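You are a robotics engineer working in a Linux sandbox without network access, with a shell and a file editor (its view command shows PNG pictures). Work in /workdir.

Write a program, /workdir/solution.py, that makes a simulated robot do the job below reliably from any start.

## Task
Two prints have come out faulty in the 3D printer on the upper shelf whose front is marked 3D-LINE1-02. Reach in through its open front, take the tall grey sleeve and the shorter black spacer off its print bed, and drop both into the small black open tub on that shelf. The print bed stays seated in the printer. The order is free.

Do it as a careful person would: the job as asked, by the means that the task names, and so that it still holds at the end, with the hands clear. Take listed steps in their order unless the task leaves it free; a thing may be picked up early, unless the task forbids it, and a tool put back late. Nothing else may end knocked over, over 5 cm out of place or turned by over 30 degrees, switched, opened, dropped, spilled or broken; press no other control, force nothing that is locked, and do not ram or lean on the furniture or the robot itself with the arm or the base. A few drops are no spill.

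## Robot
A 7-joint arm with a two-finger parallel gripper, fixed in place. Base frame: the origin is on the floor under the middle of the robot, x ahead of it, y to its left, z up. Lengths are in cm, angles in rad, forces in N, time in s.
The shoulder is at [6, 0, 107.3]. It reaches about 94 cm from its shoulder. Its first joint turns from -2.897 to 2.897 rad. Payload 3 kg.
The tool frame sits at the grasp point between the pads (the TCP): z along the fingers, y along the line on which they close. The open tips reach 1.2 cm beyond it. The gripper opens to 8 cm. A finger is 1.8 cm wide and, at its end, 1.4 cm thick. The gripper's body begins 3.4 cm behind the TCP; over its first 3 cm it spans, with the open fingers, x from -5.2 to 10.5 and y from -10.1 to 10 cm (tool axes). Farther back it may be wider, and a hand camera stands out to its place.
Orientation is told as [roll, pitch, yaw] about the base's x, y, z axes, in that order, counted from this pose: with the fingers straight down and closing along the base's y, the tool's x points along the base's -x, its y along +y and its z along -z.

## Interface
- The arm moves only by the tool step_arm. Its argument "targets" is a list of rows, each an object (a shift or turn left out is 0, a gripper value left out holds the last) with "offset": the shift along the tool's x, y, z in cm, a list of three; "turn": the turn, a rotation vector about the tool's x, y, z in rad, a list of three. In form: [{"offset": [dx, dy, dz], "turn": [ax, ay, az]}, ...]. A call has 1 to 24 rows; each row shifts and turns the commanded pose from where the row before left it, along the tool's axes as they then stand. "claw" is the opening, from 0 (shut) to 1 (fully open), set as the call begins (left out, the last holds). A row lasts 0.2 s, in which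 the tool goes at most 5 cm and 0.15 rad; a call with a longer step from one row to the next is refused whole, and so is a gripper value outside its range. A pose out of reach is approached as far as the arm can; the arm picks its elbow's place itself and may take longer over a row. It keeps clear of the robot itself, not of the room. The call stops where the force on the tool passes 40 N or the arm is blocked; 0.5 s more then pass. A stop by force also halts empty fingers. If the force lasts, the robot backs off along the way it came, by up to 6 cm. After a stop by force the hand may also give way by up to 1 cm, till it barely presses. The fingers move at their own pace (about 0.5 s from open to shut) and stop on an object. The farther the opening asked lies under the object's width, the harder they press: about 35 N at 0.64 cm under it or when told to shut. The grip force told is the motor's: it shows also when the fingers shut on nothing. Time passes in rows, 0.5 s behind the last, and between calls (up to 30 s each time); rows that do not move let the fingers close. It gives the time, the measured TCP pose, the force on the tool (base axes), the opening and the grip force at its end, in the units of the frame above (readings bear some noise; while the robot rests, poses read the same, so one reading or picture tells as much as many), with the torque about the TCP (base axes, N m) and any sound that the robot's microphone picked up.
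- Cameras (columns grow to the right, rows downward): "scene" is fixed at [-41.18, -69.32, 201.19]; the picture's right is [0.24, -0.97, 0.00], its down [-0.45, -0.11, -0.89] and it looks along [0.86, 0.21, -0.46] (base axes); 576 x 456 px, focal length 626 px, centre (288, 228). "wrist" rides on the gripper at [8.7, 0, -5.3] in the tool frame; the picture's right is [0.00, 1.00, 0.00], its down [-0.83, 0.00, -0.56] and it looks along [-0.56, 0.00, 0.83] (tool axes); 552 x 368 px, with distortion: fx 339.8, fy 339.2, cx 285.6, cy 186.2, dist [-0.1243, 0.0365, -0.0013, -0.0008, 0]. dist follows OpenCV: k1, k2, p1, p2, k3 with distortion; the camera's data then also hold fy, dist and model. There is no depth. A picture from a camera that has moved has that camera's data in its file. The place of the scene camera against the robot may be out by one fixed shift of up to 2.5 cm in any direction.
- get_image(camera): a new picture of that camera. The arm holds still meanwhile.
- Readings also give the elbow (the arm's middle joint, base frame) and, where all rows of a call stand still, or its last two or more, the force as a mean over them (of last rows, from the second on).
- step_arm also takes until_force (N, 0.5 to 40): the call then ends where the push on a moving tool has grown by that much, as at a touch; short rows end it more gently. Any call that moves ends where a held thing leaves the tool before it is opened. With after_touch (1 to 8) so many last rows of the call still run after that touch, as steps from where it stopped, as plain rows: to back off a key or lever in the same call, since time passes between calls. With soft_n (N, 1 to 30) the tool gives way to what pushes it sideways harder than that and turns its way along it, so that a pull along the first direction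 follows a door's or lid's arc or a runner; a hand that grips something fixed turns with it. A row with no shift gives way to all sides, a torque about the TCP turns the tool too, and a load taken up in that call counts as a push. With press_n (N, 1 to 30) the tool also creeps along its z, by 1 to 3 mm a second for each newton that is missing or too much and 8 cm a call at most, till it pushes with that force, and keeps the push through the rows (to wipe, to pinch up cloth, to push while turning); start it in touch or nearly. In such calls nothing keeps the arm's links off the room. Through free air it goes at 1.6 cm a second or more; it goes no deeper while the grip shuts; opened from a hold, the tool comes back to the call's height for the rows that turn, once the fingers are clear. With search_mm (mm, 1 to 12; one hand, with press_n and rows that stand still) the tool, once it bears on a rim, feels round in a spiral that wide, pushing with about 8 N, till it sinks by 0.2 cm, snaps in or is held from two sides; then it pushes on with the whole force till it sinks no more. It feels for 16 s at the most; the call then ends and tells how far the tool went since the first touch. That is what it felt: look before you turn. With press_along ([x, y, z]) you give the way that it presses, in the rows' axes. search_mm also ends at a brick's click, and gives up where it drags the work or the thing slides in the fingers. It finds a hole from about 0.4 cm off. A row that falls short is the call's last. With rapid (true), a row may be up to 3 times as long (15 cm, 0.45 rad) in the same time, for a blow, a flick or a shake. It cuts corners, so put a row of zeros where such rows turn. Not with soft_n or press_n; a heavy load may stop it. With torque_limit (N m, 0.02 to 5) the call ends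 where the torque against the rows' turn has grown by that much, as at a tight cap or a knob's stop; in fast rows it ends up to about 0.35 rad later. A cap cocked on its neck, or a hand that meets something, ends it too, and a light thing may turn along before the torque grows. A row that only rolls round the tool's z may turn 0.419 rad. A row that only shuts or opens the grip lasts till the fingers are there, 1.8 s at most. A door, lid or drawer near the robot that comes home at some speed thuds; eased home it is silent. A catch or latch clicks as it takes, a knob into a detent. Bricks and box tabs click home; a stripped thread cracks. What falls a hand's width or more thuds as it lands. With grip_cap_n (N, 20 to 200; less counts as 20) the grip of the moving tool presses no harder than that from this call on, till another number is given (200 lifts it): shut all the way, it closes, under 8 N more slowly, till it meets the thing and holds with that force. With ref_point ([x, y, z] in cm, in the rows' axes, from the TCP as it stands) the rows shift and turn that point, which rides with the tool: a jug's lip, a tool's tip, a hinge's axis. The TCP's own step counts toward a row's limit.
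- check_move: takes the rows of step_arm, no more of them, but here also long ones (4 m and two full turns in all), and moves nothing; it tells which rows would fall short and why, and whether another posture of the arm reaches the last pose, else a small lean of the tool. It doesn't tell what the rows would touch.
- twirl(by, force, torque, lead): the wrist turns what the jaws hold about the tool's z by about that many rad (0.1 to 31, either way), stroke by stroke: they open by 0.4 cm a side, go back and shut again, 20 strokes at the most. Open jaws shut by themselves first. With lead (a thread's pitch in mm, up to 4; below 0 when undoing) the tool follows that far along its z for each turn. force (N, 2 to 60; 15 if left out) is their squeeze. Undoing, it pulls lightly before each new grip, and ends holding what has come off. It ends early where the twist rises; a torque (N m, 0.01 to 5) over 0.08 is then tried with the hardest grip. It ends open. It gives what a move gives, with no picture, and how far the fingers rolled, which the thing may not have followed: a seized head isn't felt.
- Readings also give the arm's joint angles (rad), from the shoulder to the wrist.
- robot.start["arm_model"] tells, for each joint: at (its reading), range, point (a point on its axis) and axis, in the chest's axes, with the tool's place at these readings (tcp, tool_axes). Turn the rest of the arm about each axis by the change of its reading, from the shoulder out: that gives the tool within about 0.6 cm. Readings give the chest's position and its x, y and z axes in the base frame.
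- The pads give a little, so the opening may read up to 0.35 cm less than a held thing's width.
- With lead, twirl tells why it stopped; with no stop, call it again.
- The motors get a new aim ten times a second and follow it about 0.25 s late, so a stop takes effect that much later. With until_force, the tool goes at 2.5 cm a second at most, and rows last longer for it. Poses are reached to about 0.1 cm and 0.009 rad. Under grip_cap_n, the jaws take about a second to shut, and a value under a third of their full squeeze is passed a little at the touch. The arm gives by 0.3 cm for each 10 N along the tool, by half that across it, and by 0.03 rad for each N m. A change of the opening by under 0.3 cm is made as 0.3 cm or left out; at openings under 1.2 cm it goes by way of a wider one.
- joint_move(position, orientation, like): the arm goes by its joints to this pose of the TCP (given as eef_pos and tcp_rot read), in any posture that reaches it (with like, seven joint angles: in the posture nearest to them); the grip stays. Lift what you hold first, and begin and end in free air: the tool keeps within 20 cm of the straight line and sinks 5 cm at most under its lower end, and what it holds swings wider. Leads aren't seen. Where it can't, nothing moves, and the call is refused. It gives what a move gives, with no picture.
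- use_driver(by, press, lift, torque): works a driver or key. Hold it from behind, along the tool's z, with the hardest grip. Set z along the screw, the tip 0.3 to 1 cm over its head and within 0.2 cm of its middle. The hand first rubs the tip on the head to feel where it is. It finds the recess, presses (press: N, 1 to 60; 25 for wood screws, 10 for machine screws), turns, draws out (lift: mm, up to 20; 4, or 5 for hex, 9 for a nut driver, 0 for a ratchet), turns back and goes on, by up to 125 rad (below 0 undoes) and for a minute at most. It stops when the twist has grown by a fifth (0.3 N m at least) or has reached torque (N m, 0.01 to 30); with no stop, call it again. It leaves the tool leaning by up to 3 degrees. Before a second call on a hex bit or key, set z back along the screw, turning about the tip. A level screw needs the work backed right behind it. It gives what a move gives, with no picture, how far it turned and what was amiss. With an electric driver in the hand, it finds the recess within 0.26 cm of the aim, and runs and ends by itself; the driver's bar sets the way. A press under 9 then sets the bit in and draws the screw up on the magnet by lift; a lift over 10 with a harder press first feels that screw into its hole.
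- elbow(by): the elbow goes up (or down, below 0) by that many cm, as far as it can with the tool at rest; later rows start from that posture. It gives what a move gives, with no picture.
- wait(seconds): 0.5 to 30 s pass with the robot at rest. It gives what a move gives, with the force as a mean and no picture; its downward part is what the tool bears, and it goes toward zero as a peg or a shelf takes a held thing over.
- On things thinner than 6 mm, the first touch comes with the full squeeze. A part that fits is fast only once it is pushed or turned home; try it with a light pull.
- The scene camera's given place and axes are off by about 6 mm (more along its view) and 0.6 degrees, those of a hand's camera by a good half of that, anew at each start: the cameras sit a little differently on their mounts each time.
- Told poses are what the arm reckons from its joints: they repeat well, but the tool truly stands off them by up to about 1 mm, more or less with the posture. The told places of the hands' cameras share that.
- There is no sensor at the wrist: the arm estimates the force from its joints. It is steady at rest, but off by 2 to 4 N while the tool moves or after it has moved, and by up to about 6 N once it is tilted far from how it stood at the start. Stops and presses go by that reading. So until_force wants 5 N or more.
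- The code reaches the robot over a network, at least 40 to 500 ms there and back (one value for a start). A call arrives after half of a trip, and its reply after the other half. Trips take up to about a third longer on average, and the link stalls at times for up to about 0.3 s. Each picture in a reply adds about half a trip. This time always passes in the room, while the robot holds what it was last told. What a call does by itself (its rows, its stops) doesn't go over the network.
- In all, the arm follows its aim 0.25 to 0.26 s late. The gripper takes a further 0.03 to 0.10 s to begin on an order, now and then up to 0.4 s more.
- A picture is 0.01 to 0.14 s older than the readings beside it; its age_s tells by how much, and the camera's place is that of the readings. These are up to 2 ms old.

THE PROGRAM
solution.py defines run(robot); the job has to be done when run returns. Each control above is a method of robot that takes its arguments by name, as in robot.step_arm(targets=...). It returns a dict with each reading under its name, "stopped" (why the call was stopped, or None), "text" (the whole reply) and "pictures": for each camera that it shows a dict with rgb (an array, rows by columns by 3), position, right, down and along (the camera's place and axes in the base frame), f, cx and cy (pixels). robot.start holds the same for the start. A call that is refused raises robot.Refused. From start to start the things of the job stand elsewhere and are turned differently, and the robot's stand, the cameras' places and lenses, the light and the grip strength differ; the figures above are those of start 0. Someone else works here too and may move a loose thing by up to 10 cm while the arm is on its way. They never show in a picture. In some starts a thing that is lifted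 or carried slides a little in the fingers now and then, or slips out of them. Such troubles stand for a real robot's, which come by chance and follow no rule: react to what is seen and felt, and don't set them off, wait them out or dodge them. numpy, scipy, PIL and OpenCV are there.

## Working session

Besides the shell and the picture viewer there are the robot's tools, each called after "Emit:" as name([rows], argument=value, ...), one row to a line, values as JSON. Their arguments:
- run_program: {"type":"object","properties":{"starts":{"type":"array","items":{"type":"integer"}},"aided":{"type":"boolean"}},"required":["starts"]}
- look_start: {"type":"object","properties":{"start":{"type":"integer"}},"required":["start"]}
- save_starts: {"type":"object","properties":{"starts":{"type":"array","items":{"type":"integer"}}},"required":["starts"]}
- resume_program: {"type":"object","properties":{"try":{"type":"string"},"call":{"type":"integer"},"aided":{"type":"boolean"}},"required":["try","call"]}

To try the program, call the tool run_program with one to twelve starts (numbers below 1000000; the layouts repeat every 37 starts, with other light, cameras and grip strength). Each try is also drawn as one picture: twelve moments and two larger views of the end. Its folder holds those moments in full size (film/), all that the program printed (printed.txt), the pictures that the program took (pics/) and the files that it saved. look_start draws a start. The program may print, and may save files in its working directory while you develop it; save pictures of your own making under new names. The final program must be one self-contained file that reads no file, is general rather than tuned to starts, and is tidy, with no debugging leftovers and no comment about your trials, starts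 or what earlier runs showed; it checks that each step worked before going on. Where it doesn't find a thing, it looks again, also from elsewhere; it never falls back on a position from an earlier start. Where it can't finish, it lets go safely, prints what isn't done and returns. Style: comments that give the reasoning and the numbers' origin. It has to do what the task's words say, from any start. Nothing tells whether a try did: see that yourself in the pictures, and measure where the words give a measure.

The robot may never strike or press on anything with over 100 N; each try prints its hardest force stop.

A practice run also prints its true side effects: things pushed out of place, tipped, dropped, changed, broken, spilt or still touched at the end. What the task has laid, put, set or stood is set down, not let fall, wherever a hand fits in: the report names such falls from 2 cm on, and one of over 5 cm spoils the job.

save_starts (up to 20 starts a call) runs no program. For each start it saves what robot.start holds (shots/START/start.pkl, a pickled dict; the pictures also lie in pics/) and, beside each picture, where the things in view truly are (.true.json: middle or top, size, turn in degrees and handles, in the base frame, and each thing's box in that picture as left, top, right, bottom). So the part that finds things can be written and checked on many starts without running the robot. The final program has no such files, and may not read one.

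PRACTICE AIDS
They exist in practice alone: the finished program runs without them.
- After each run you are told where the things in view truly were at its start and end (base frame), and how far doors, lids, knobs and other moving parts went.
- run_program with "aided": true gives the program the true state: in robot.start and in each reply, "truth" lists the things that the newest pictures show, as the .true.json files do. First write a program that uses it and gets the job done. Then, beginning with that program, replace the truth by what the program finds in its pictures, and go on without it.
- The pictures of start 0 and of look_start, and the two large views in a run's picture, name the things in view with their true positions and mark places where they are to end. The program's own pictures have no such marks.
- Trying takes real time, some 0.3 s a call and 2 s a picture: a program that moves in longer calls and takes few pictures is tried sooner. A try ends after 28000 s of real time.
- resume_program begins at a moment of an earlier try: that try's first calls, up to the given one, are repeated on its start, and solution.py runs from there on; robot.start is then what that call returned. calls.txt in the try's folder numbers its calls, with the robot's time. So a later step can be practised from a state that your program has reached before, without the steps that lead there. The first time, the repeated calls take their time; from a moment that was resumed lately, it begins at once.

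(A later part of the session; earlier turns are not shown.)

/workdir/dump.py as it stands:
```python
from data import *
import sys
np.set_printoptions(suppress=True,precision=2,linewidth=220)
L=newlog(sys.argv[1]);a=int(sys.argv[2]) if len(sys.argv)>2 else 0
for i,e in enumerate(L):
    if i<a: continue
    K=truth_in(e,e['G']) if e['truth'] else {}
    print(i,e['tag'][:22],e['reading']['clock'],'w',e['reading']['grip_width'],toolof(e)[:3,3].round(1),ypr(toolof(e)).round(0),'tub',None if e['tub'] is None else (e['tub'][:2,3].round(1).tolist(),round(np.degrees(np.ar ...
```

```bash
cd /workdir && cat src/30_see.py src/34_things.py
```

```text
# ---------------------------------------------------------------------------------------------
# Seeing: the known outlines of a thing are laid over a picture and moved till they meet its edges
# ---------------------------------------------------------------------------------------------

def strokes(corners, spacing=1.0, closed=False):
    """Edge samples along a polygon. A sample is a pair of points close together on the edge."""
    corners = np.array(list(corners) + list(corners[:1] if closed else []), float)
    samples = []
    for a, b in zip(corners, corners[1:]):
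        length = np.linalg.norm(b - a)
        count = max(int(length / spacing), 1)
        points = a + (np.arange(count)[:, None] + 0.5) / count * (b - a)
        samples.append(np.stack([points, points + 0.01 * (b - a) / length], 1))
    return np.concatenate(samples)


def ring(radius, z, count=16):
    angles = 2 * np.pi * np.arange(count)[:, None] / count + (0, 0.01)
    return np.stack([radius * np.cos(angles), radius * np.sin(angles), z + 0 * angles], -1)


def oblong(u, v, z, chamfer=0.0, spacing=1.0):
    """Edge samples of a level rectangle's sides, short of the corners by the chamfer."""
    sides = [[(end, v[0] + chamfer, z), (end, v[1] - chamfer, z)] for end in u]
    sides += [[(u[0] + chamfer, end, z), (u[1] - chamfer, end, z)] for end in v]
    return np.concatenate([strokes(side, spacing) for side in sides])


def laid(frames, samples):
    """Edge samples as they lie in each of the frames."""
    points = place(frames, samples.reshape(-1, 3))
    return points.reshape(points.shape[:-2] + samples.shape)


def flat_pose(x, y, z, yaw):
    x, y, z, yaw = np.broadcast_arrays(x, y, z, yaw)
    return pose(np.stack([x, y, z], -1), Rotation.from_rotvec(np.radians(yaw)[..., None] * UP).as_matrix())


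def grid(*axes):
    return np.stack(np.meshgrid(*axes, indexing="ij"), -1).reshape(-1, len(axes))


def as_pairs(pixels):
    return np.c_[pixels.real, pixels.imag].astype(np.float32)


class Picture:
    """A picture with its camera's data and its edges. Pixels are complex: column + i * row."""

    def __init__(self, data, stand=None):
        self.stand = stand  # the tool's pose in the base frame, for a picture of the hand camera
        self.camera = pose(data["position"], np.array([data["right"], data["down"], data["along"]]).T)
        self.lens = (data["f"], data.get("fy", data["f"]), data["cx"], data["cy"])
        self.distortion = data.get("dist", (0, 0, 0, 0, 0))
        self.rgb = np.asarray(data["rgb"], np.float32)
        self.grey = self.rgb.mean(2)
        self.free = np.ones(self.rgb.shape[:2], np.float32)
        # The root lifts the dark tub; blue less red tells the grey sleeve from the beige bed.
        root = np.sqrt(cv2.GaussianBlur(self.rgb, (0, 0), 1.2) + 4)
        planes = np.stack([root.mean(2), root[..., 2] - root[..., 0]])
        down, right = np.gradient(planes, axis=(1, 2))
        # Squaring the gradient doubles its angle, so that both signs of contrast count alike.
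        squares = np.square(right + 1j * down).sum(0)
        self.edges = (squares / np.median(np.abs(squares))).astype(np.complex64)
        self.fields = {}
        self.brighter = self.bluer = self.compared = None  # see compare()

    def project(self, points):
        x, y, z = np.moveaxis((points - self.camera[:3, 3]) @ self.camera[:3, :3], -1, 0)
        x, y = x / np.maximum(z, 0.01), y / np.maximum(z, 0.01)
        k1, k2, p1, p2, k3 = self.distortion
        fx, fy, cx, cy = self.lens
        r2 = x * x + y * y
        radial = 1 + r2 * (k1 + r2 * (k2 + r2 * k3))
        return (cx + fx * (x * radial + 2 * p1 * x * y + p2 * (r2 + 2 * x * x))
                + 1j * (cy + fy * (y * radial + 2 * p2 * x * y + p1 * (r2 + 2 * y * y))))

    def hide(self, centre, radius):
        """Leave out what a ball covers in the picture."""
        middle, edge = self.project(np.array([centre, centre - radius * self.camera[:3, 1]]))
        cv2.circle(self.free, (int(middle.real), int(middle.imag)), int(abs(edge - middle)) + 4, 0, -1)
        self.fields = {}

    def compare(self, earlier):
        """Note where this picture is brighter and bluer than an earlier one from the same stand."""
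        def tones(picture):  # logarithms, so that differences stand for ratios
            red, green, blue = np.moveaxis(np.log(cv2.GaussianBlur(picture.rgb, (0, 0), 1.5) + 8), 2, 0)
            return np.dstack([(red + green + blue) / 3, blue - red])

        points = place(self.camera, grid([-15, 0, 15], [-10, 0, 10], [28]))
        warp = cv2.findHomography(*(as_pairs(picture.project(points)) for picture in (earlier, self)))[0]
        old, free = (cv2.warpPerspective(image, warp, self.free.shape[::-1])
                     for image in (tones(earlier), earlier.free))
        new = tones(self)
        new -= np.median(new - old, (0, 1))  # exposure and colour cast may have changed
        near = np.ones((7, 7))               # the stands differ by up to 3 pixels' worth
        change = new - np.clip(new, cv2.erode(old, near), cv2.dilate(old, near))
        self.brighter, self.bluer = np.moveaxis(change, 2, 0)
        self.compared = cv2.erode(free * (self.grey < 225), near) * self.free > 0.99  # glare tells nothing

    def trace(self, samples):
        """Pixels of edge samples and the unit normals of the edge there."""
        pixels = self.project(samples)
        tangents = pixels[..., 1] - pixels[..., 0]
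        return pixels[..., 0], 1j * np.exp(1j * np.angle(tangents))

    def read(self, image, pixels):
        """Values of an image at the pixels, zero outside of it."""
        rows, columns = np.rint(pixels.imag), np.rint(pixels.real)
        inside = (rows >= 0) & (rows < image.shape[0]) & (columns >= 0) & (columns < image.shape[1])
        return inside * image[tuple(np.where(inside, [rows, columns], 0).astype(int))]

    def sample(self, image, pixels):
        """The same between the pixels' middles."""
        return ndimage.map_coordinates(image, [pixels.imag, pixels.real], order=1)

    def support(self, samples, blur):
        """For each sample, from -1 to 1: is there an edge of its direction within blur pixels?"""
        if blur not in self.fields:
            field = self.free * self.edges / (np.abs(self.edges) + 8)
            near, far = (ndimage.gaussian_filter(field, width) for width in (blur, 3 * blur + 3))
            self.fields[blur] = near - far  # so that a region full of edges gives no support
        pixels, normals = self.trace(samples)
        return (self.read(self.fields[blur], pixels) * np.conj(normals) ** 2).real

    def meet(self, samples, reach):
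        """The edge that each sample meets within reach (pixels): pixel, normal and strength."""
        pixels, normals = self.trace(samples)
        offsets = np.arange(-reach - 3, reach + 3.1, 0.25)
        across = pixels[:, None] + offsets * normals[:, None]
        edges = self.sample(self.edges, across)
        # Smoothing by 1.5 pixels merges the two sides of a thin line into its middle.
        strength = ndimage.gaussian_filter1d((edges * np.conj(normals[:, None]) ** 2).real, 6)
        peaks = (strength == ndimage.maximum_filter1d(strength, 5)) & (np.abs(offsets) <= reach)
        strength = np.maximum(strength, 0) * peaks
        best = np.argmax(np.log1p(strength) * np.exp(-0.5 * (offsets / reach) ** 2), 1)
        rows = np.arange(len(pixels))
        return across[rows, best], normals, strength[rows, best] * self.read(self.free, pixels)


def fit(pictures, outline, guess, spread, reaches):
    """Parameters that lay outline(parameters, picture) on the edges of all the pictures.

    The spread tells how far each may be from its guess. Also gives the share of the
    outline that ends up on an edge.
    """
    guess = found = np.array(guess, float)
    for reach in reaches:
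        matches = [picture.meet(outline(found, picture), reach) for picture in pictures]
        # Grain alone gives edges of strength 1 or so; clear ones weigh fully.
        weights = np.concatenate([np.clip((strength - 1) / 6, 0, 1) for _, _, strength in matches])

        def misses(parameters):
            return np.concatenate([
                ((picture.project(outline(parameters, picture)[:, 0]) - pixels) / normals).real
                for picture, (pixels, normals, _) in zip(pictures, matches)])

        for _ in range(3):
            trust = np.sqrt(weights / (1 + (4 * misses(found) / reach) ** 2))
            found = least_squares(lambda x: np.r_[trust * misses(x) / 2, (x - guess) / spread],
                                  found, method="lm", x_scale=spread).x
    return found, (weights * (np.abs(misses(found)) < 0.8 * reaches[-1])).mean()


def best_fit(results):
    """Of several pairs (what was found, the share that fits), the one that fits best."""
    return max(results, key=lambda result: result[1])


def best_of(options, score, count=1, apart=0):
    """The options with the highest scores, each differing from the others by more than apart."""
    scores = np.concatenate([score(options[k:k + 2000]) for k in range(0, len(options), 2000)])
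    best = []
    for _ in range(count):
        best.append(options[np.argmax(scores)])
        scores[(np.abs(options - best[-1]) <= apart).all(1)] = -np.inf
    return best


# ---------------------------------------------------------------------------------------------
# The loose things, in the printer's frame. Sizes are measured with the hand camera.
# ---------------------------------------------------------------------------------------------

# A print is a tube with a wider foot ring. Its frame is at its middle, z pointing to its top.
# Shade is the range of its flank's brightness against the bed's.
Kind = namedtuple("Kind", "name length radius foot_radius shade")
SLEEVE = Kind("grey sleeve", 6.4, 1.2, 1.5, (0.47, 1.5))
SPACER = Kind("black spacer", 4.0, 0.95, 1.25, (0.0, 0.5))

# Chance alone fits up to half of a print's outline; from two thirds on no other view is needed.
LIKELY, SURE = 0.57, 0.66

TUB_HALF = np.array([3.1, 4.5])  # outside, at the rim; the tub's frame is on the floor under it
TUB_WALL = 0.2
TUB_FLOOR_Z, RIM_Z = 139.3, 146.8


def floor_under(u, v):
    on_bed = (np.abs(u) < 8) & (np.abs(v) < 17.5)
    return np.where(on_bed, BED_Z, np.where((u > FRONT_U) & (np.abs(v) < SIDE_V), DECK_Z, SHELF_Z))


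def tilted(u, v, z, heading, tilt):
    return flat_pose(u, v, z, heading) @ pose(axes=Rotation.from_rotvec(
        np.radians(tilt)[..., None] * (0, 1, 0)).as_matrix())


def resting(kind, u, v, heading, lying):
    """Frames of prints that stand or lie on the bed, the printer's deck or the shelf."""
    height = np.where(lying, kind.radius + kind.foot_radius, kind.length) / 2
    return tilted(u, v, floor_under(u, v) + height, heading, 93 * lying)  # the foot props it up


def facing(frames, picture):
    """The frames spun about their z till x faces the camera, and the camera's x and z in them."""
    x, y, z = np.moveaxis(place(np.linalg.inv(frames), picture.camera[:3, 3]), -1, 0)
    return frames @ flat_pose(0, 0, 0, np.degrees(np.arctan2(y, x))), np.hypot(x, y), z


END = 32  # so many of a print's edge samples, the first ones, belong to its nearer end


def print_edges(kind, frames, picture):
    """A print's outline: the nearer end with its bore, half of the farther end and both flanks."""
    frames, _, height = facing(frames, picture)
    flanks = [strokes([(0.1, side * kind.radius, end * (kind.length / 2 - 0.3)) for end in (-1, 1)], 0.5)
              for side in (-1, 1)]
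    ends = [(kind.radius - 0.03, kind.length / 2), (kind.foot_radius, -kind.length / 2)]
    views = [np.concatenate([ring(*near, 20), ring(0.48 * kind.radius, near[1], END - 20),
                             np.roll(ring(*far, 20), 5, 0)[:11], *flanks])
             for near, far in (ends, ends[::-1])]
    return np.where((height > 0)[..., None, None, None], *(laid(frames, view) for view in views))


def fit_print(kind, frame, picture, spread, axes=np.eye(3), count=None):
    """The print's frame, moved within the spread (six values, as for nudge) till it fits the
    picture, and the share of its outline in view that fits. Count limits the samples used."""
    edges = print_edges(kind, frame, picture)[:count]
    pixels = picture.project(edges[:, 0])
    seen = picture.read(picture.free, pixels) > 0
    for k in range(END, len(pixels)):  # the nearer end hides what lies behind it
        seen[k] &= cv2.pointPolygonTest(as_pairs(pixels[:20]), (pixels[k].real, pixels[k].imag), True) < -3
    spun, _, height = facing(frame, picture)
    if abs(height) < kind.length / 2 + 1:  # from the side, only the front of the nearer end's rim shows
        seen[:END] &= place(np.linalg.inv(spun), edges[:END, 0])[:, 0] > 0.5 * kind.radius
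    if seen.sum() < 12:
        return frame, 0.0
    pivot = pose(frame[:3, 3], axes)

    def change(x):
        return pivot @ nudge(x) @ np.linalg.inv(pivot)

    # Its edges are rounded by about 0.1 cm, which from close by is more than 2 pixels.
    reaches = np.array([8, 4, 2.5]) * max(1, 16 / apart(picture.camera, frame)[0])
    found, share = fit([picture], lambda x, _: laid(change(x), edges[seen]), np.zeros(6), spread, reaches)
    return change(found) @ frame, share * min(seen.sum() / 20, 1)


def fit_resting(kind, frame, picture):
    """The same for a print that keeps its height and its tilt."""
    lying = abs(frame[2, 2]) < 0.9
    return fit_print(kind, frame, picture, np.array([0.6, 0.6, 0.03, 0.1, 0.1, 10 if lying else 0.1]))


def looks_right(kind, frame, picture):
    """Is the flank as bright as this print's against the floor beside it, and not orange?"""
    frame = facing(frame, picture)[0]

    def colour(x, y):
        pixels = picture.project(place(frame, grid([x], [-y, y], np.linspace(-0.3, 0.3, 7) * kind.length)))
        return np.median([picture.read(plane, pixels) for plane in np.moveaxis(picture.rgb, 2, 0)], 1) + 1

    red, green, blue = colour(kind.radius, 0.3) / colour(0, 1.5 * kind.foot_radius)
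    # The deck is about as bright as the bed, the shelf 0.43 times.
    shade = green * (0.43 if floor_under(*frame[:2, 3]) == SHELF_Z else 1)
    return kind.shade[0] < shade < kind.shade[1] and blue > 0.85 * red


def best_print(kind, picture, options, frames, refine):
    """The best fitting frames(*option), each option beginning with u and v, and its share."""
    def score(options):
        return picture.support(print_edges(kind, frames(*options.T), picture)[:, ::2], 3).mean(1)

    if len(options) == 0:
        return None, 0.0
    guesses = best_of(options, score, 8, np.r_[1.2, 1.2, np.full(options.shape[1] - 2, 45)])
    best = best_fit(refine(frames(*guess)) for guess in guesses)
    # A line behind the print can hold its outline a little too deep, or one before it too near.
    return best_fit([best, *(refine(moved(best[0], (shift, 0, 0))) for shift in (-0.45, 0.45))])


def find_on_bed(kind, picture):
    """A print that stands on the bed: its frame and the share of its outline that fits."""
    def refine(frame):
        frame, share = fit_resting(kind, frame, picture)
        return frame, share * looks_right(kind, frame, picture)

    options = grid(np.arange(-7.8, 8, 0.3), np.arange(-17.3, 17.5, 0.3), [0], [0])
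    return best_print(kind, picture, options, partial(resting, kind), refine)


def find_fallen(kind, picture):
    """The same for a print that stands or lies anywhere in or before the printer.

    Many straight edges there would fit a lying print, and the sleeve's own are faint on the deck.
    So it counts just as much that the picture has changed within the outline, and not around it.
    """
    # The sleeve is bluer than the printer and brighter than the shelf; the spacer is just dark.
    tint = picture.bluer + 0.09 * picture.brighter
    changed = picture.compared & ((tint > 0.015) | (picture.brighter > 0.3) if kind is SLEEVE
                                  else (tint < 0) & (picture.brighter < -0.25))

    def cover(frames, across):
        points = grid([0], np.multiply(across, kind.radius), np.linspace(-0.4, 0.4, 7) * kind.length)
        pixels = picture.project(place(facing(frames, picture)[0], points))
        in_view = picture.read(picture.compared, pixels).mean(-1)
        return picture.read(changed, pixels).mean(-1) / np.maximum(in_view, 0.7)

    def contrast(frames):
        return cover(frames, [-0.7, 0, 0.7]) - cover(frames, [-1.9, 1.9])

    def refine(frame):
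        frame, share = fit_resting(kind, frame, picture)
        return frame, (share + contrast(frame)) / 2

    results, near_change = [], cv2.dilate(np.uint8(changed), np.ones((15, 15)))
    for lying, step, headings in ((0, 0.3, [0]), (1, 0.5, np.arange(0, 360, 15))):
        options = grid(np.arange(-26.5, 8, step), np.arange(-44, 29, step), [0], [lying])
        centres = resting(kind, *options.T)[:, :3, 3]
        sight_lines = centres + np.linspace(0, 0.4, 9)[:, None, None] * (picture.camera[:3, 3] - centres)
        in_sight = gaps(sight_lines, FURNITURE).min(0) > 0
        options = options[in_sight & (picture.read(near_change, picture.project(centres)) > 0)]
        options = (options[:, None] + grid([0], [0], headings, [0])).reshape(-1, 4)
        options = options[contrast(resting(kind, *options.T)) > 0.45]
        results.append(best_print(kind, picture, options, partial(resting, kind), refine))
    return best_fit(results)


def find_again(kind, former, picture):
    """A print at or close to where it was seen before. A lying one may be the other way round."""
    frame, share = fit_resting(kind, former, picture)
    if abs(former[2, 2]) > 0.9 or share > SURE:
        return frame, share
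    steps, turns = np.arange(-1.5, 1.6, 0.3), np.add.outer([0, 180], np.arange(-30, 31, 6)).ravel()
    heading = np.degrees(np.arctan2(former[1, 2], former[0, 2]))
    options = grid(former[0, 3] + steps, former[1, 3] + steps, heading + turns, [1])
    refine = partial(fit_resting, kind, picture=picture)
    return best_fit([(frame, share), best_print(kind, picture, options, partial(resting, kind), refine)])


def find_held(kind, frame, picture):
    """A held print, which may have slid down in the jaws. The camera sees only its upper end."""
    spread = np.array([0.2, 0.2, 0.4, 1, 1, 1])
    found, share = best_fit(fit_print(kind, moved(frame, -slide * UP), picture, spread, count=END)
                            for slide in (0, 0.7, 1.4))
    return found if share > 0.7 else frame


def find_in_tub(picture, tub):
    """The sleeve where it stands in the tub, or None. Only its upper end catches the light."""
    height = TUB_FLOOR_Z + SLEEVE.length / 2
    options = grid(np.arange(-2, 2.1, 0.2), np.arange(-3.4, 3.5, 0.2), [height], [0])

    def score(options):
        edges = print_edges(SLEEVE, tub @ flat_pose(*options.T), picture)
        return picture.support(edges[:, :END], 2).mean(1)

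    spread = np.array([0.6, 0.6, 0.3, 6, 6, 0.1])
    frame, share = best_fit(fit_print(SLEEVE, tub @ flat_pose(*guess), picture, spread, count=END)
                            for guess in best_of(options, score, 3, 0.8))
    return frame if share > 0.5 else None


def find_perched(kind, picture, tub):
    """A print that has come to rest across the tub's mouth: its frame and the share that fits."""
    options = grid(np.arange(-3.5, 3.6, 0.5), np.arange(-5, 5.1, 0.5), RIM_Z + np.array([0, 1.2]),
                  np.arange(0, 360, 20), [0, 30, 60, 90, 120])
    spread = np.array([0.6, 0.6, 0.4, 12, 12, 12])
    return best_print(kind, picture, options, lambda *option: tub @ tilted(*option),
                      lambda frame: fit_print(kind, frame, picture, spread))


def rounded(half, z, radius):
    """Edge samples of a level rectangle with round corners."""
    arcs = ring(radius, z, 12) @ turned("z", 15).T
    return np.concatenate([oblong((-half[0], half[0]), (-half[1], half[1]), z, radius, 0.5),
                           arcs + np.sign(arcs[:, :1]) * np.r_[np.subtract(half, radius), 0]])


TUB_RIM = rounded(TUB_HALF - TUB_WALL / 2, RIM_Z, 0.6)


def find_tub(pictures, former=None):
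    """The tub's frame on the shelf beside the printer, or None if no place clearly fits best."""
    def score(options):
        samples = laid(flat_pose(*options.T), TUB_RIM[::2])
        return sum(picture.support(samples, 2.5).mean(1) for picture in pictures)

    def refine(u, v, _, yaw):
        (u, v, yaw), share = fit(pictures, lambda x, _: laid(flat_pose(x[0], x[1], 0, x[2]), TUB_RIM),
                                 (u, v, yaw), (1, 1, 8), (10, 5, 2.5))
        return flat_pose(u, v, 0, yaw), share

    def same(a, b):
        return np.linalg.norm(a[:2, 3] - b[:2, 3]) < 1.2 and abs(a[:2, 0] @ b[:2, 0]) > 0.98

    options = grid(np.arange(-25, 6, 0.4), np.arange(-45, -24, 0.4), [0], np.arange(0, 180, 6))
    options = options[(options[:, 1] < -SIDE_V - 2) | (options[:, 0] < FRONT_U - 2)]
    guesses = best_of(options, score, 10, (1.2, 1.2, 0, 15))
    if former is not None:
        guesses.append((*former[:3, 3], np.degrees(np.arctan2(former[1, 0], former[0, 0]))))
    results = [refine(*guess) for guess in guesses]
    if former is not None:  # where it stood before, less evidence will do
        results = [(frame, share + 0.15 * same(frame, former)) for frame, share in results]
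    best, share = best_fit(results)
    rival = max([0.35] + [share for frame, share in results if not same(frame, best)])
    return best if share > rival + 0.12 else None
```

```bash
cd /workdir && cat dry.py devlog.py summ.py t55.py t40.py data.py mk.sh; ls runs | tail -20
```

```text
"""kinematic stand-in for the robot, with the true places instead of pictures"""
from data import *
import solution as S, time, sys
from multiprocessing import Pool
np.set_printoptions(suppress=True,precision=2,linewidth=200)
class Fake:
    class Refused(Exception):pass
    def __init__(s,start): s.start=start;s.q=np.array(start['joint angles'],float);s.w=8;s.trace=[]
    def read(s):
        T=link_frames(s.q)[TOOL]
        return {'joint angles':s.q.copy(),'eef_pos':T[:3,3],'tcp_rot':Rotation.from_matrix(T[:3,:3]@FINGERS_DOWN).as_euler('xyz'),'stopped':None,'grip_width':s.w}
    def step_arm(s,targets,claw=None,until_force=None):
        T=link_frames(s.q)[TOOL];P=[]
        for r in targets:
            T=T@pose(r.get('offset',(0,0,0)),Rotation.from_rotvec(r.get('turn',(0,0,0))).as_matrix());P.append(T)
        po,mi=replay(s.q,np.array(P)[None]);s.q=po[0,-1];s.trace+=list(po[0])
        if claw is not None: s.w=max(claw*8,getattr(s,'width',0))
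        return s.read()
    def elbow(s,by):
        sw=swing_elbow(s.q,by);s.q=sw[-1];s.trace+=list(sw);s.elbows=getattr(s,'elbows',0)+1;return s.read()
    def wait(s,seconds):return s.read()
def begin(lay,cache={}):
    """a job that stands at the bed view after the survey"""
    f=f'dry_{lay}.pkl'
    d,t=dev.load(lay);W=truthW(t);r=Fake(d);r.start=dict(d,**r.read());job=S.Job.__new__(S.Job);S._init(job,r);job.arm.printer=W
    job.look=lambda masked=True:None
    tub=pickle.load(open('tubs.pkl','rb'))[lay]
    if os.path.exists('dryq/'+f): r.q=pickle.load(open('dryq/'+f,'rb'));job.arm.reading=r.read()
    else:
        job.avoid();job.arm.unfold()
        for v in (S.SHELF_VIEW,*S.TUB_VIEWS[:2],S.DECK_VIEW,S.BED_VIEWS[0]): job.look_from(*v)
        os.makedirs('dryq',exist_ok=True);pickle.dump(r.q,open('dryq/'+f,'wb'))
    job.tub=tub;return job,r
def explain(arm,post,opening=None):
    jaws=finger_balls(opening or arm.opening)+arm.load;balls=np.array(ARM_BALLS+[(TOOL,*b,.1) for b in jaws]);frames=link_frames(post);out=[]
    for b in balls:
        c=place(frames[int(b[0])],b[1:4]);cp=place(np.linalg.inv(arm.printer),c)
        for j,bx in enumerate(FURNITURE+arm.things): out.append((float(gaps(cp[None],[bx])[0]-b[4]-arm.care*b[5]),tuple(b[:4]),j))
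        out.append((float(gaps(c[None],MAST)[0]-b[4]-b[5]),tuple(b[:4]),'mast'))
    ts=np.minimum(post-arm.limits[:,0],arm.limits[:,1]-post);out.append((25*(ts.min()-.04),'joint',int(ts.argmin())))
    out.sort(key=lambda x:x[0]);return [(round(float(a),2),tuple(float(x) for x in b) if b!='joint' else b,c) for a,b,c in out[:4]]


# ---- development logger (not part of the final program)
import pickle, sys
np.set_printoptions(suppress=True, precision=2, linewidth=200)
_run = run
class _Spy:
    def __init__(s, robot):
        s.r = robot; s.start = robot.start; s.Refused = robot.Refused; s.log = []; s.last = robot.start; s.job = None
    def __getattr__(s, name):
        f = getattr(s.r, name)
        def g(**k):
            r = f(**k)
            if name == 'get_image':
                j = s.job; fr = sys._getframe(1); tags = []
                while fr and len(tags) < 3: tags.append(fr.f_code.co_name); fr = fr.f_back
                t = r.get('truth'); t = t if isinstance(t, list) or t is None else t['things']
                s.log.append(dict(tag='<'.join(tags[1:]), cam=r['pictures'][k['camera']], truth=t, G=j.arm.printer, mount=j.mount, load=j.arm.load, held=j.held and (j.held[0].name, j.held[1]),
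                                  tub=j.tub, reading={a: b for a, b in s.last.items() if a not in ('pictures', 'truth')}))
            else:
                s.last = r
                if r.get('stopped') or 'sound' in r: print('  !', r.get('stopped'), r.get('sound'), 't', r['clock'], s.job.arm.tool[:3, 3], 'now', (np.linalg.inv(s.job.arm.printer) @ [*r['eef_pos'], 1])[:3])
            return r
        return g
_init = Job.__init__
def _new(self, robot):
    robot.job = self; _init(self, robot)
Job.__init__ = _new
def run(robot):
    spy = _Spy(robot)
    try: _run(spy)
    finally: pickle.dump(spy.log, open('log.pkl', 'wb'))
from data import *
import sys
np.set_printoptions(suppress=True,precision=1,linewidth=200)
for d in sorted(glob.glob(f'runs/{sys.argv[1]}_*')):
    d=os.path.basename(d)
    try:L=newlog(d)
    except Exception: print(d,'no log');continue
    last={}
    for e in L:
        if e['truth']:
            K=truth_in(e,e['G'])
            for k,v in K.items(): last[k]=v
    s=''
    if 'tub' in last:
        T=np.linalg.inv(flat_pose(*last['tub'][0][:2],0,last['tub'][1]))
        for k in('sleeve','spacer'):
            if k in last: s+=f" {k} {place(T,last[k][0])} t{last[k][1]}"
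    print(d,int(d.split('start')[1])%37,len(L),s,'|',' '.join(e['tag'].split('<')[0][:2] for e in L[6:]),'|',open(f'runs/{d}/printed.txt').read().replace('\n',' ')[:400])
from dry import *
def cases(n,seed,R):
    rnd=np.random.default_rng(seed);out=[]
    while len(out)<n:
        kind=rnd.integers(2);u,v,h=rnd.uniform(*R[0]),rnd.uniform(*R[1]),rnd.uniform(0,360)
        K=(SLEEVE,SPACER)[kind];f=resting(K,u,v,h,1)
        b=np.array(print_balls(K,f))
        if (gaps(b[:,:3],FURNITURE)-b[:,3]).min()<0:continue
        out.append((int(rnd.integers(37)),int(kind),u,v,h))
    return out
def one(c):
    lay,kind,u,v,h=c;kind=(S.SLEEVE,S.SPACER)[kind]
    job,r=begin(lay);arm=job.arm;job.left=[kind];job.places={kind:resting(kind,u,v,h,1)};job.avoid(kind)
    s=f"{lay} {kind.name[:4]} {u:.1f} {v:.1f} z{job.places[kind][2,3]:.0f} h{(h+90)%180-90:.0f}"
    try:
        g=S.plan_grip(arm,kind,job.places[kind]);s+=f" | care{arm.care} o{g.opening:.1f} {ypr(g.stops[2]).round()[:2]}"
        job.sight=lambda k,t:job.places[k]
        held=S.seated(np.linalg.inv(g.stops[2])@job.places[kind]);r.width=(kind.length if abs(held[1,2])>.7 else 2*kind.radius)-.1
        job.pick(kind,g);job.carry();job.avoid()
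        outward=job.tub[:3,3]-place(np.linalg.inv(arm.printer),SHOULDER)
        st=S.plan_release(arm,kind,job.held[1],job.tub,-outward,[]);arm.go(st,room=.8)
        P=np.linalg.inv(job.tub)@st[2]@job.held[1]
        s+=f" | care{arm.care} {ypr(st[2]).round()} {P[:3,3].round(1)} ax{P[:3,2].round(2)} elb{getattr(r,'elbows',0)}"
    except S.Trouble as t: s+=f' FAIL {t}'
    return s
if __name__=='__main__':
    R=dict(deck=((-14,-6),(-26,-12)),bed=((-7.5,-3),(-16,8)),shelf=((-25,-18),(-36,-8)))[sys.argv[2]]
    for o in Pool(2).imap(one,cases(int(sys.argv[1]),0,R)):print(o,flush=True)
from data import *
import sys
np.set_printoptions(suppress=True,precision=2,linewidth=200)
L=newlog(sys.argv[1]);ims=[]
for i in map(int,sys.argv[2].split(',')):
    e=L[i];p=picof(e);im=draw(p,laid(e['tub'],TUB_RIM),z=1) if e['tub'] is not None else draw(p,np.zeros((0,2,3)),z=1)
    im[p.free==0]=im[p.free==0]*0.6+(60,0,0);cv2.putText(im,f"{i} {e['tag']}",(5,20),0,0.6,(0,255,255),2);ims.append(im)
sheet(ims)
import glob,pickle,json,numpy as np,cv2,dev,os
from core import *
def truthW(things):
    o,a=dev.frame_from_truth(things);return pose(o,dev.rz(a))
def scenes():
    out=[]
    for s in sorted(int(x) for x in os.listdir('shots')):
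        d,t=dev.load(s);out.append((s,d['pictures']['scene'],truthW(t)))
    for f in sorted(glob.glob('runs/01[12]_start*/log.pkl')):
        d=os.path.dirname(f);c=json.load(open(d+'/pics/000_scene.json'));c['rgb']=cv2.imread(d+'/pics/000_scene.png')[:,:,::-1]
        out.append((int(d.split('start')[1]),c,pickle.load(open(f,'rb'))[0]['W']))
    return out
def logs(pat='runs/01[12]_start*/log.pkl'):
    for f in sorted(glob.glob(pat)):
        yield int(f.split('start')[1].split('/')[0]),pickle.load(open(f,'rb'))
def things(e):
    W=e['W'];inv=np.linalg.inv(W);K={};yaw=np.degrees(np.arctan2(W[1,0],W[0,0]))
    for x in e['truth']:
        p=place(inv,x['centre'])
        if x['name']=='purge tub':K['tub']=(p,(x['yaw']-yaw+90)%180-90)
        elif x['name']=='printed sleeve':K['sleeve']=(p,x['tilt'])
        elif x['name']=='printed spacer' and p[1]<34:K['spacer']=(p,x['tilt'])
    return K
def draw(pic,samples,z=2,g=.55,col=(0,0,255),im=None):
    if im is None: im=cv2.resize((255*(pic.rgb/255)**g).astype(np.uint8)[:,:,::-1],None,fx=z,fy=z,interpolation=cv2.INTER_CUBIC)
    for p in pic.project(samples.reshape(-1,2,3)[:,0]):
        if abs(p)<2000: cv2.circle(im,(int(((p.real+.5)*z-.5)*8),int(((p.imag+.5)*z-.5)*8)),8,col,-1,cv2.LINE_AA,3)
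    return im
def fingers(p,e,G,held=None):
    r=e['reading'];T=np.linalg.inv(G)@pose(r['eef_pos'],Rotation.from_euler("xyz", r["tcp_rot"]).as_matrix() @ FINGERS_DOWN)
    balls=np.array(finger_balls(r['grip_width']))
    for b in balls:
        c=place(T,b[:3]);q=p.project(c);rad=1.25*abs(p.project(c+b[3]*p.camera[:3,1]*-1)-q)
        cv2.circle(p.free,(int(q.real),int(q.imag)),int(rad),0,-1)
    if r['grip_width']<2.5 and r['grip_width']>1:
        cv2.circle(p.free,(280,335),70,0,-1)
    return T
_R={}
def registered(log,s):
    """pictures in the estimated printer frame; returns pictures, G"""
    f='reg.pkl';R=pickle.load(open(f,'rb')) if os.path.exists(f) else {}
    W=log[0]['W']
    def pics(G,mount,es):
        P=[]
        for e in es:
            p=Picture(e['cam']);p.camera=np.linalg.inv(G)@p.camera@mount;p.tool=fingers(p,e,G);P.append(p)
        return P
    if s not in R:
        D,mount,sh=register(pics(W,np.eye(4),log[:4]),0.5);R[s]=(W@D,mount);pickle.dump(R,open(f,'wb'))
    G,mount=R[s];es=[e for e in log if 'dist' in e['cam']]
    return es,pics(G,mount,es),G
def truth_in(e,G):
    return things(dict(e,W=G))
def newlog(d):
    log=pickle.load(open(f'runs/{d}/log.pkl','rb'));return [e for e in log if 'dist' in e['cam']]
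def toolof(e):
    r=e['reading'];return np.linalg.inv(e['G'])@pose(r['eef_pos'],Rotation.from_euler("xyz", r["tcp_rot"]).as_matrix() @ FINGERS_DOWN)
def picof(e,hide=True):
    p=Picture(e['cam']);p.camera=np.linalg.inv(e['G'])@p.camera@e['mount'];T=toolof(e)
    if hide:
        for b in finger_balls(e['reading']['grip_width'])+e['load']: p.hide(place(T,b[:3]),1.15*b[3])
    return p
def sheet(ims,name='view/s.png',n=3):
    ims=list(ims)
    while len(ims)%n:ims.append(ims[0]*0)
    cv2.imwrite(name,np.vstack([np.hstack(ims[i:i+n]) for i in range(0,len(ims),n)]))
class _R: pass
_MODEL=pickle.load(open('shots/0/start.pkl','rb'))['arm_model']
def armof(e):
    r=_R();r.start=dict(e['reading'],arm_model=_MODEL);a=Arm(r);a.printer=e['G'];a.opening=e['reading']['grip_width'];a.load=e['load'];return a
def explain(arm,post):
    """which ball / box / joint limits the slack"""
    balls,frames=arm.balls(),link_frames(post);out=[]
    for b in balls:
        c=place(frames[int(b[0])],b[1:4]);cp=place(np.linalg.inv(arm.printer),c)
        for j,bx in enumerate(FURNITURE+arm.things):
            out.append((float(gaps(cp[None],[bx])[0]-b[4]-b[5]),tuple(b[:4]),j))
        out.append((float(gaps(c[None],MAST)[0]-b[4]-b[5]),tuple(b[:4]),'mast'))
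    ts=np.minimum(post-arm.limits[:,0],arm.limits[:,1]-post);out.append((25*(ts.min()-.04),'joint',int(ts.argmin())))
    out.sort(key=lambda x:x[0]);return [(round(a,2),tuple(float(x) for x in b) if b!='joint' else b,c) for a,b,c in out[:3]]
def ypr(T):
    level = np.array([[0.0, 0.0, 1.0], [0.0, -1.0, 0.0], [1.0, 0.0, 0.0]])
    return Rotation.from_matrix(T[:3,:3]@level.T).as_euler('ZYX',degrees=True)
cat src/[0-4]*.py > core.py; cat core.py src/50_job.py $@ > solution.py
025_start85
025_start86
025_start88
025_start89
025_start90
025_start91
025_start92
026_start51
027_start100
027_start101
027_start102
027_start103
027_start104
027_start105
027_start106
027_start107
027_start108
027_start109
027_start110
027_start111
```

```bash
cd /workdir && export OMP_NUM_THREADS=1 && python summ.py 027 && python dump.py 027_start111 | tail -12 && python t40.py 027_start111 13,14,15,16,17 && ls runs/027_start111 runs/027_start111/film
```

```text
027_start100 26 21  sleeve [ -0.2  -1.1 142.5] t0 spacer [  0.4   1.8 141.3] t0 | si si si ai ch lo si si lo si si si ai ch lo | Trying again: the black spacer is no longer where it was. 
027_start101 27 20  sleeve [  0.8  -1.  142.5] t0 spacer [ -0.4   1.6 141.3] t0 | si si si ai ch lo si lo si si si ai ch lo | Trying again: the black spacer is no longer where it was. 
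027_start102 28 20  sleeve [ -1.    2.2 142.5] t0 spacer [ -0.1  -1.1 141.3] t0 | si si si ai ch lo si lo si si si ai ch lo | Trying again: the black spacer is no longer where it was. 
027_start103 29 18  sleeve [ -0.9   1.7 142.5] t0 spacer [ -0.   -1.7 141.3] t0 | si si si ai ch lo si si si ai ch lo | 
027_start104 30 19  sleeve [  0.5   0.2 142.5] t0 spacer [ -1.2  -2.5 141.3] t0 | si si si ai lo ch lo si si si ai ch lo | 
027_start105 31 19  sleeve [ -0.3  -2.  142.5] t0 spacer [ -0.6   1.5 141.3] t0 | si si si ai ai ch lo si si si ai ch lo | 
027_start106 32 19  sleeve [ -1.1   0.1 140.6] t93 spacer [  0.8   2.  143. ] t37 | si si si ai ch lo lo si si si ai ch lo | 
027_start107 33 26  sleeve [  0.5  -0.3 142.5] t0 spacer [ -1.1   2.6 141.3] t0 | si si si ai ch lo si si lo si si si lo lo si si si ai ch lo | Trying again: the black spacer is no longer where it was.   ! stopped in row 8: the held thing left the tool; the commanded pose is now the measured one None t 153.0 [ -6.33 -14.5  152.18] now [-13.63 -23.08 152.22] Trying again: the move ended early (stopped in row 8: the held thing left the tool; the commanded pose is now the measured one). 
027_start108 34 26  sleeve [  0.2  -1.9 142.5] t0 spacer [ -0.2   2.5 141.3] t0 | si si si lo lo si si si ai ch lo si si lo si si si ai ch lo |   ! stopped in row 9: the held thing left the tool; the commanded pose is now the measured one None t 86.0 [ -6.28 -14.51 152.84] now [-10.74 -28.18 151.75] Trying again: the move ended early (stopped in row 9: the held thing left the tool; the commanded pose is now the measured one). Trying again: the black spacer is no longer where it was. 
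027_start109 35 18  sleeve [ -0.4   1.4 142.5] t0 spacer [  0.1  -1.7 141.3] t0 | si si si ai ch lo si si si ai ch lo | 
027_start110 36 20  sleeve [  0.6   0.4 140.6] t93 spacer [ -1.2  -1.8 143.4] t19 | si si si ai ai ch lo lo si si si ai ch lo | 
027_start111 0 18  sleeve [ -0.2   0.8 142.5] t0 spacer [  1.6   3.  146.8] t51 | si si si ai ch lo si si si ai ch lo | 
6 sight<pick 63.8 w 6.0 [-11.5  -1.7 152.8] [ 3. 23. -0.] tub ([-7.7, -39.5], 89) held None sl[ -4.5  -1.4 151.7]0 tu[ -7.7 -39.5 142.8]89 sp[ -5.    7.6 150.5]0
7 sight<pick 66.3 w 6.0 [ -8.   -1.8 152.9] [ 2. 23. -0.] tub ([-7.7, -39.5], 89) held None sl[ -4.5  -1.4 151.7]0 tu[ -7.7 -39.5 142.8]89 sp[ -5.    7.6 150.5]0
8 sight<pick 69.2 w 6.0 [ -4.6  -1.4 152.2] [ 3. 22.  0.] tub ([-7.7, -39.5], 89) held None sl[ -4.5  -1.4 151.7]0 tu[ -7.7 -39.5 142.8]89 sp[ -5.    7.6 150.5]0
9 aim<drop 84.1 w 2.28 [-13.1 -34.9 153.3] [-42.  20.  -2.] tub ([-7.7, -39.5], 89) held [-0.46  0.    0.17] sl[-13.  -35.1 152.9]3 tu[ -7.7 -39.5 142.8]89 sp[ -5.    7.6 150.5]0
10 check_tub<drop 96.3 w 8.0 [-13.1 -35.  153.3] [-42.  20.  -2.] tub ([-7.8, -39.5], 89) held None sl[ -8.6 -39.7 142.5]0 tu[ -7.7 -39.5 142.8]89 sp[ -5.    7.6 150.5]0
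11 look_again<seek_prints 105.3 w 8.0 [-19.6   1.9 156.2] [-3. 17. -0.] tub ([-7.8, -39.6], 89) held None sl[ -8.6 -39.7 142.5]0 tu[ -7.7 -39.5 142.8]89 sp[ -5.    7.6 150.5]0
12 sight<pick 113.2 w 5.49 [-12.    7.5 152.3] [ 1. 27.  0.] tub ([-7.8, -39.6], 89) held None sl[ -8.6 -39.7 142.5]0 tu[ -7.7 -39.5 142.8]89 sp[ -5.    7.6 150.5]0
13 sight<pick 115.8 w 5.49 [ -8.5   7.5 152.2] [ 1. 27. -0.] tub ([-7.8, -39.6], 89) held None sl[ -8.6 -39.7 142.5]0 tu[ -7.7 -39.5 142.8]89 sp[ -5.    7.6 150.5]0
14 sight<pick 118.7 w 5.49 [ -5.    7.6 151.5] [ 0. 27. -0.] tub ([-7.8, -39.6], 89) held None sl[ -8.6 -39.7 142.5]0 tu[ -7.7 -39.5 142.8]89 sp[ -5.    7.6 150.5]0
15 aim<drop 131.5 w 1.79 [-14.1 -33.2 152.7] [-51.  23.  -4.] tub ([-7.8, -39.6], 89) held [-0.92 -0.    0.41] sl[ -8.6 -39.7 142.5]0 tu[ -7.7 -39.5 142.8]89 sp[-14.1 -33.3 151.7]5
16 check_tub<drop 144.1 w 8.0 [-14.1 -33.3 152.6] [-51.  24.  -4.] tub ([-7.8, -39.5], 89) held None sl[ -8.6 -39.7 142.5]0 tu[ -7.7 -39.5 142.8]89 sp[-10.7 -37.8 146.8]51
17 look_again<check_tub 150.7 w 8.0 [-26.5 -25.  156.6] [-40.  20.  -0.] tub ([-7.8, -39.5], 89) held None sl[ -8.6 -39.7 142.5]0 tu[ -7.7 -39.5 142.8]89 sp[-10.7 -37.8 146.8]51
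runs/027_start111:
calls.txt
film
film.png
log.pkl
pics
printed.txt
solution.py

runs/027_start111/film:
00_0s.png
01_32s.png
02_39s.png
03_52s.png
04_66s.png
05_71s.png
06_89s.png
07_95s.png
08_113s.png
09_132s.png
10_139s.png
11_156s.png
```

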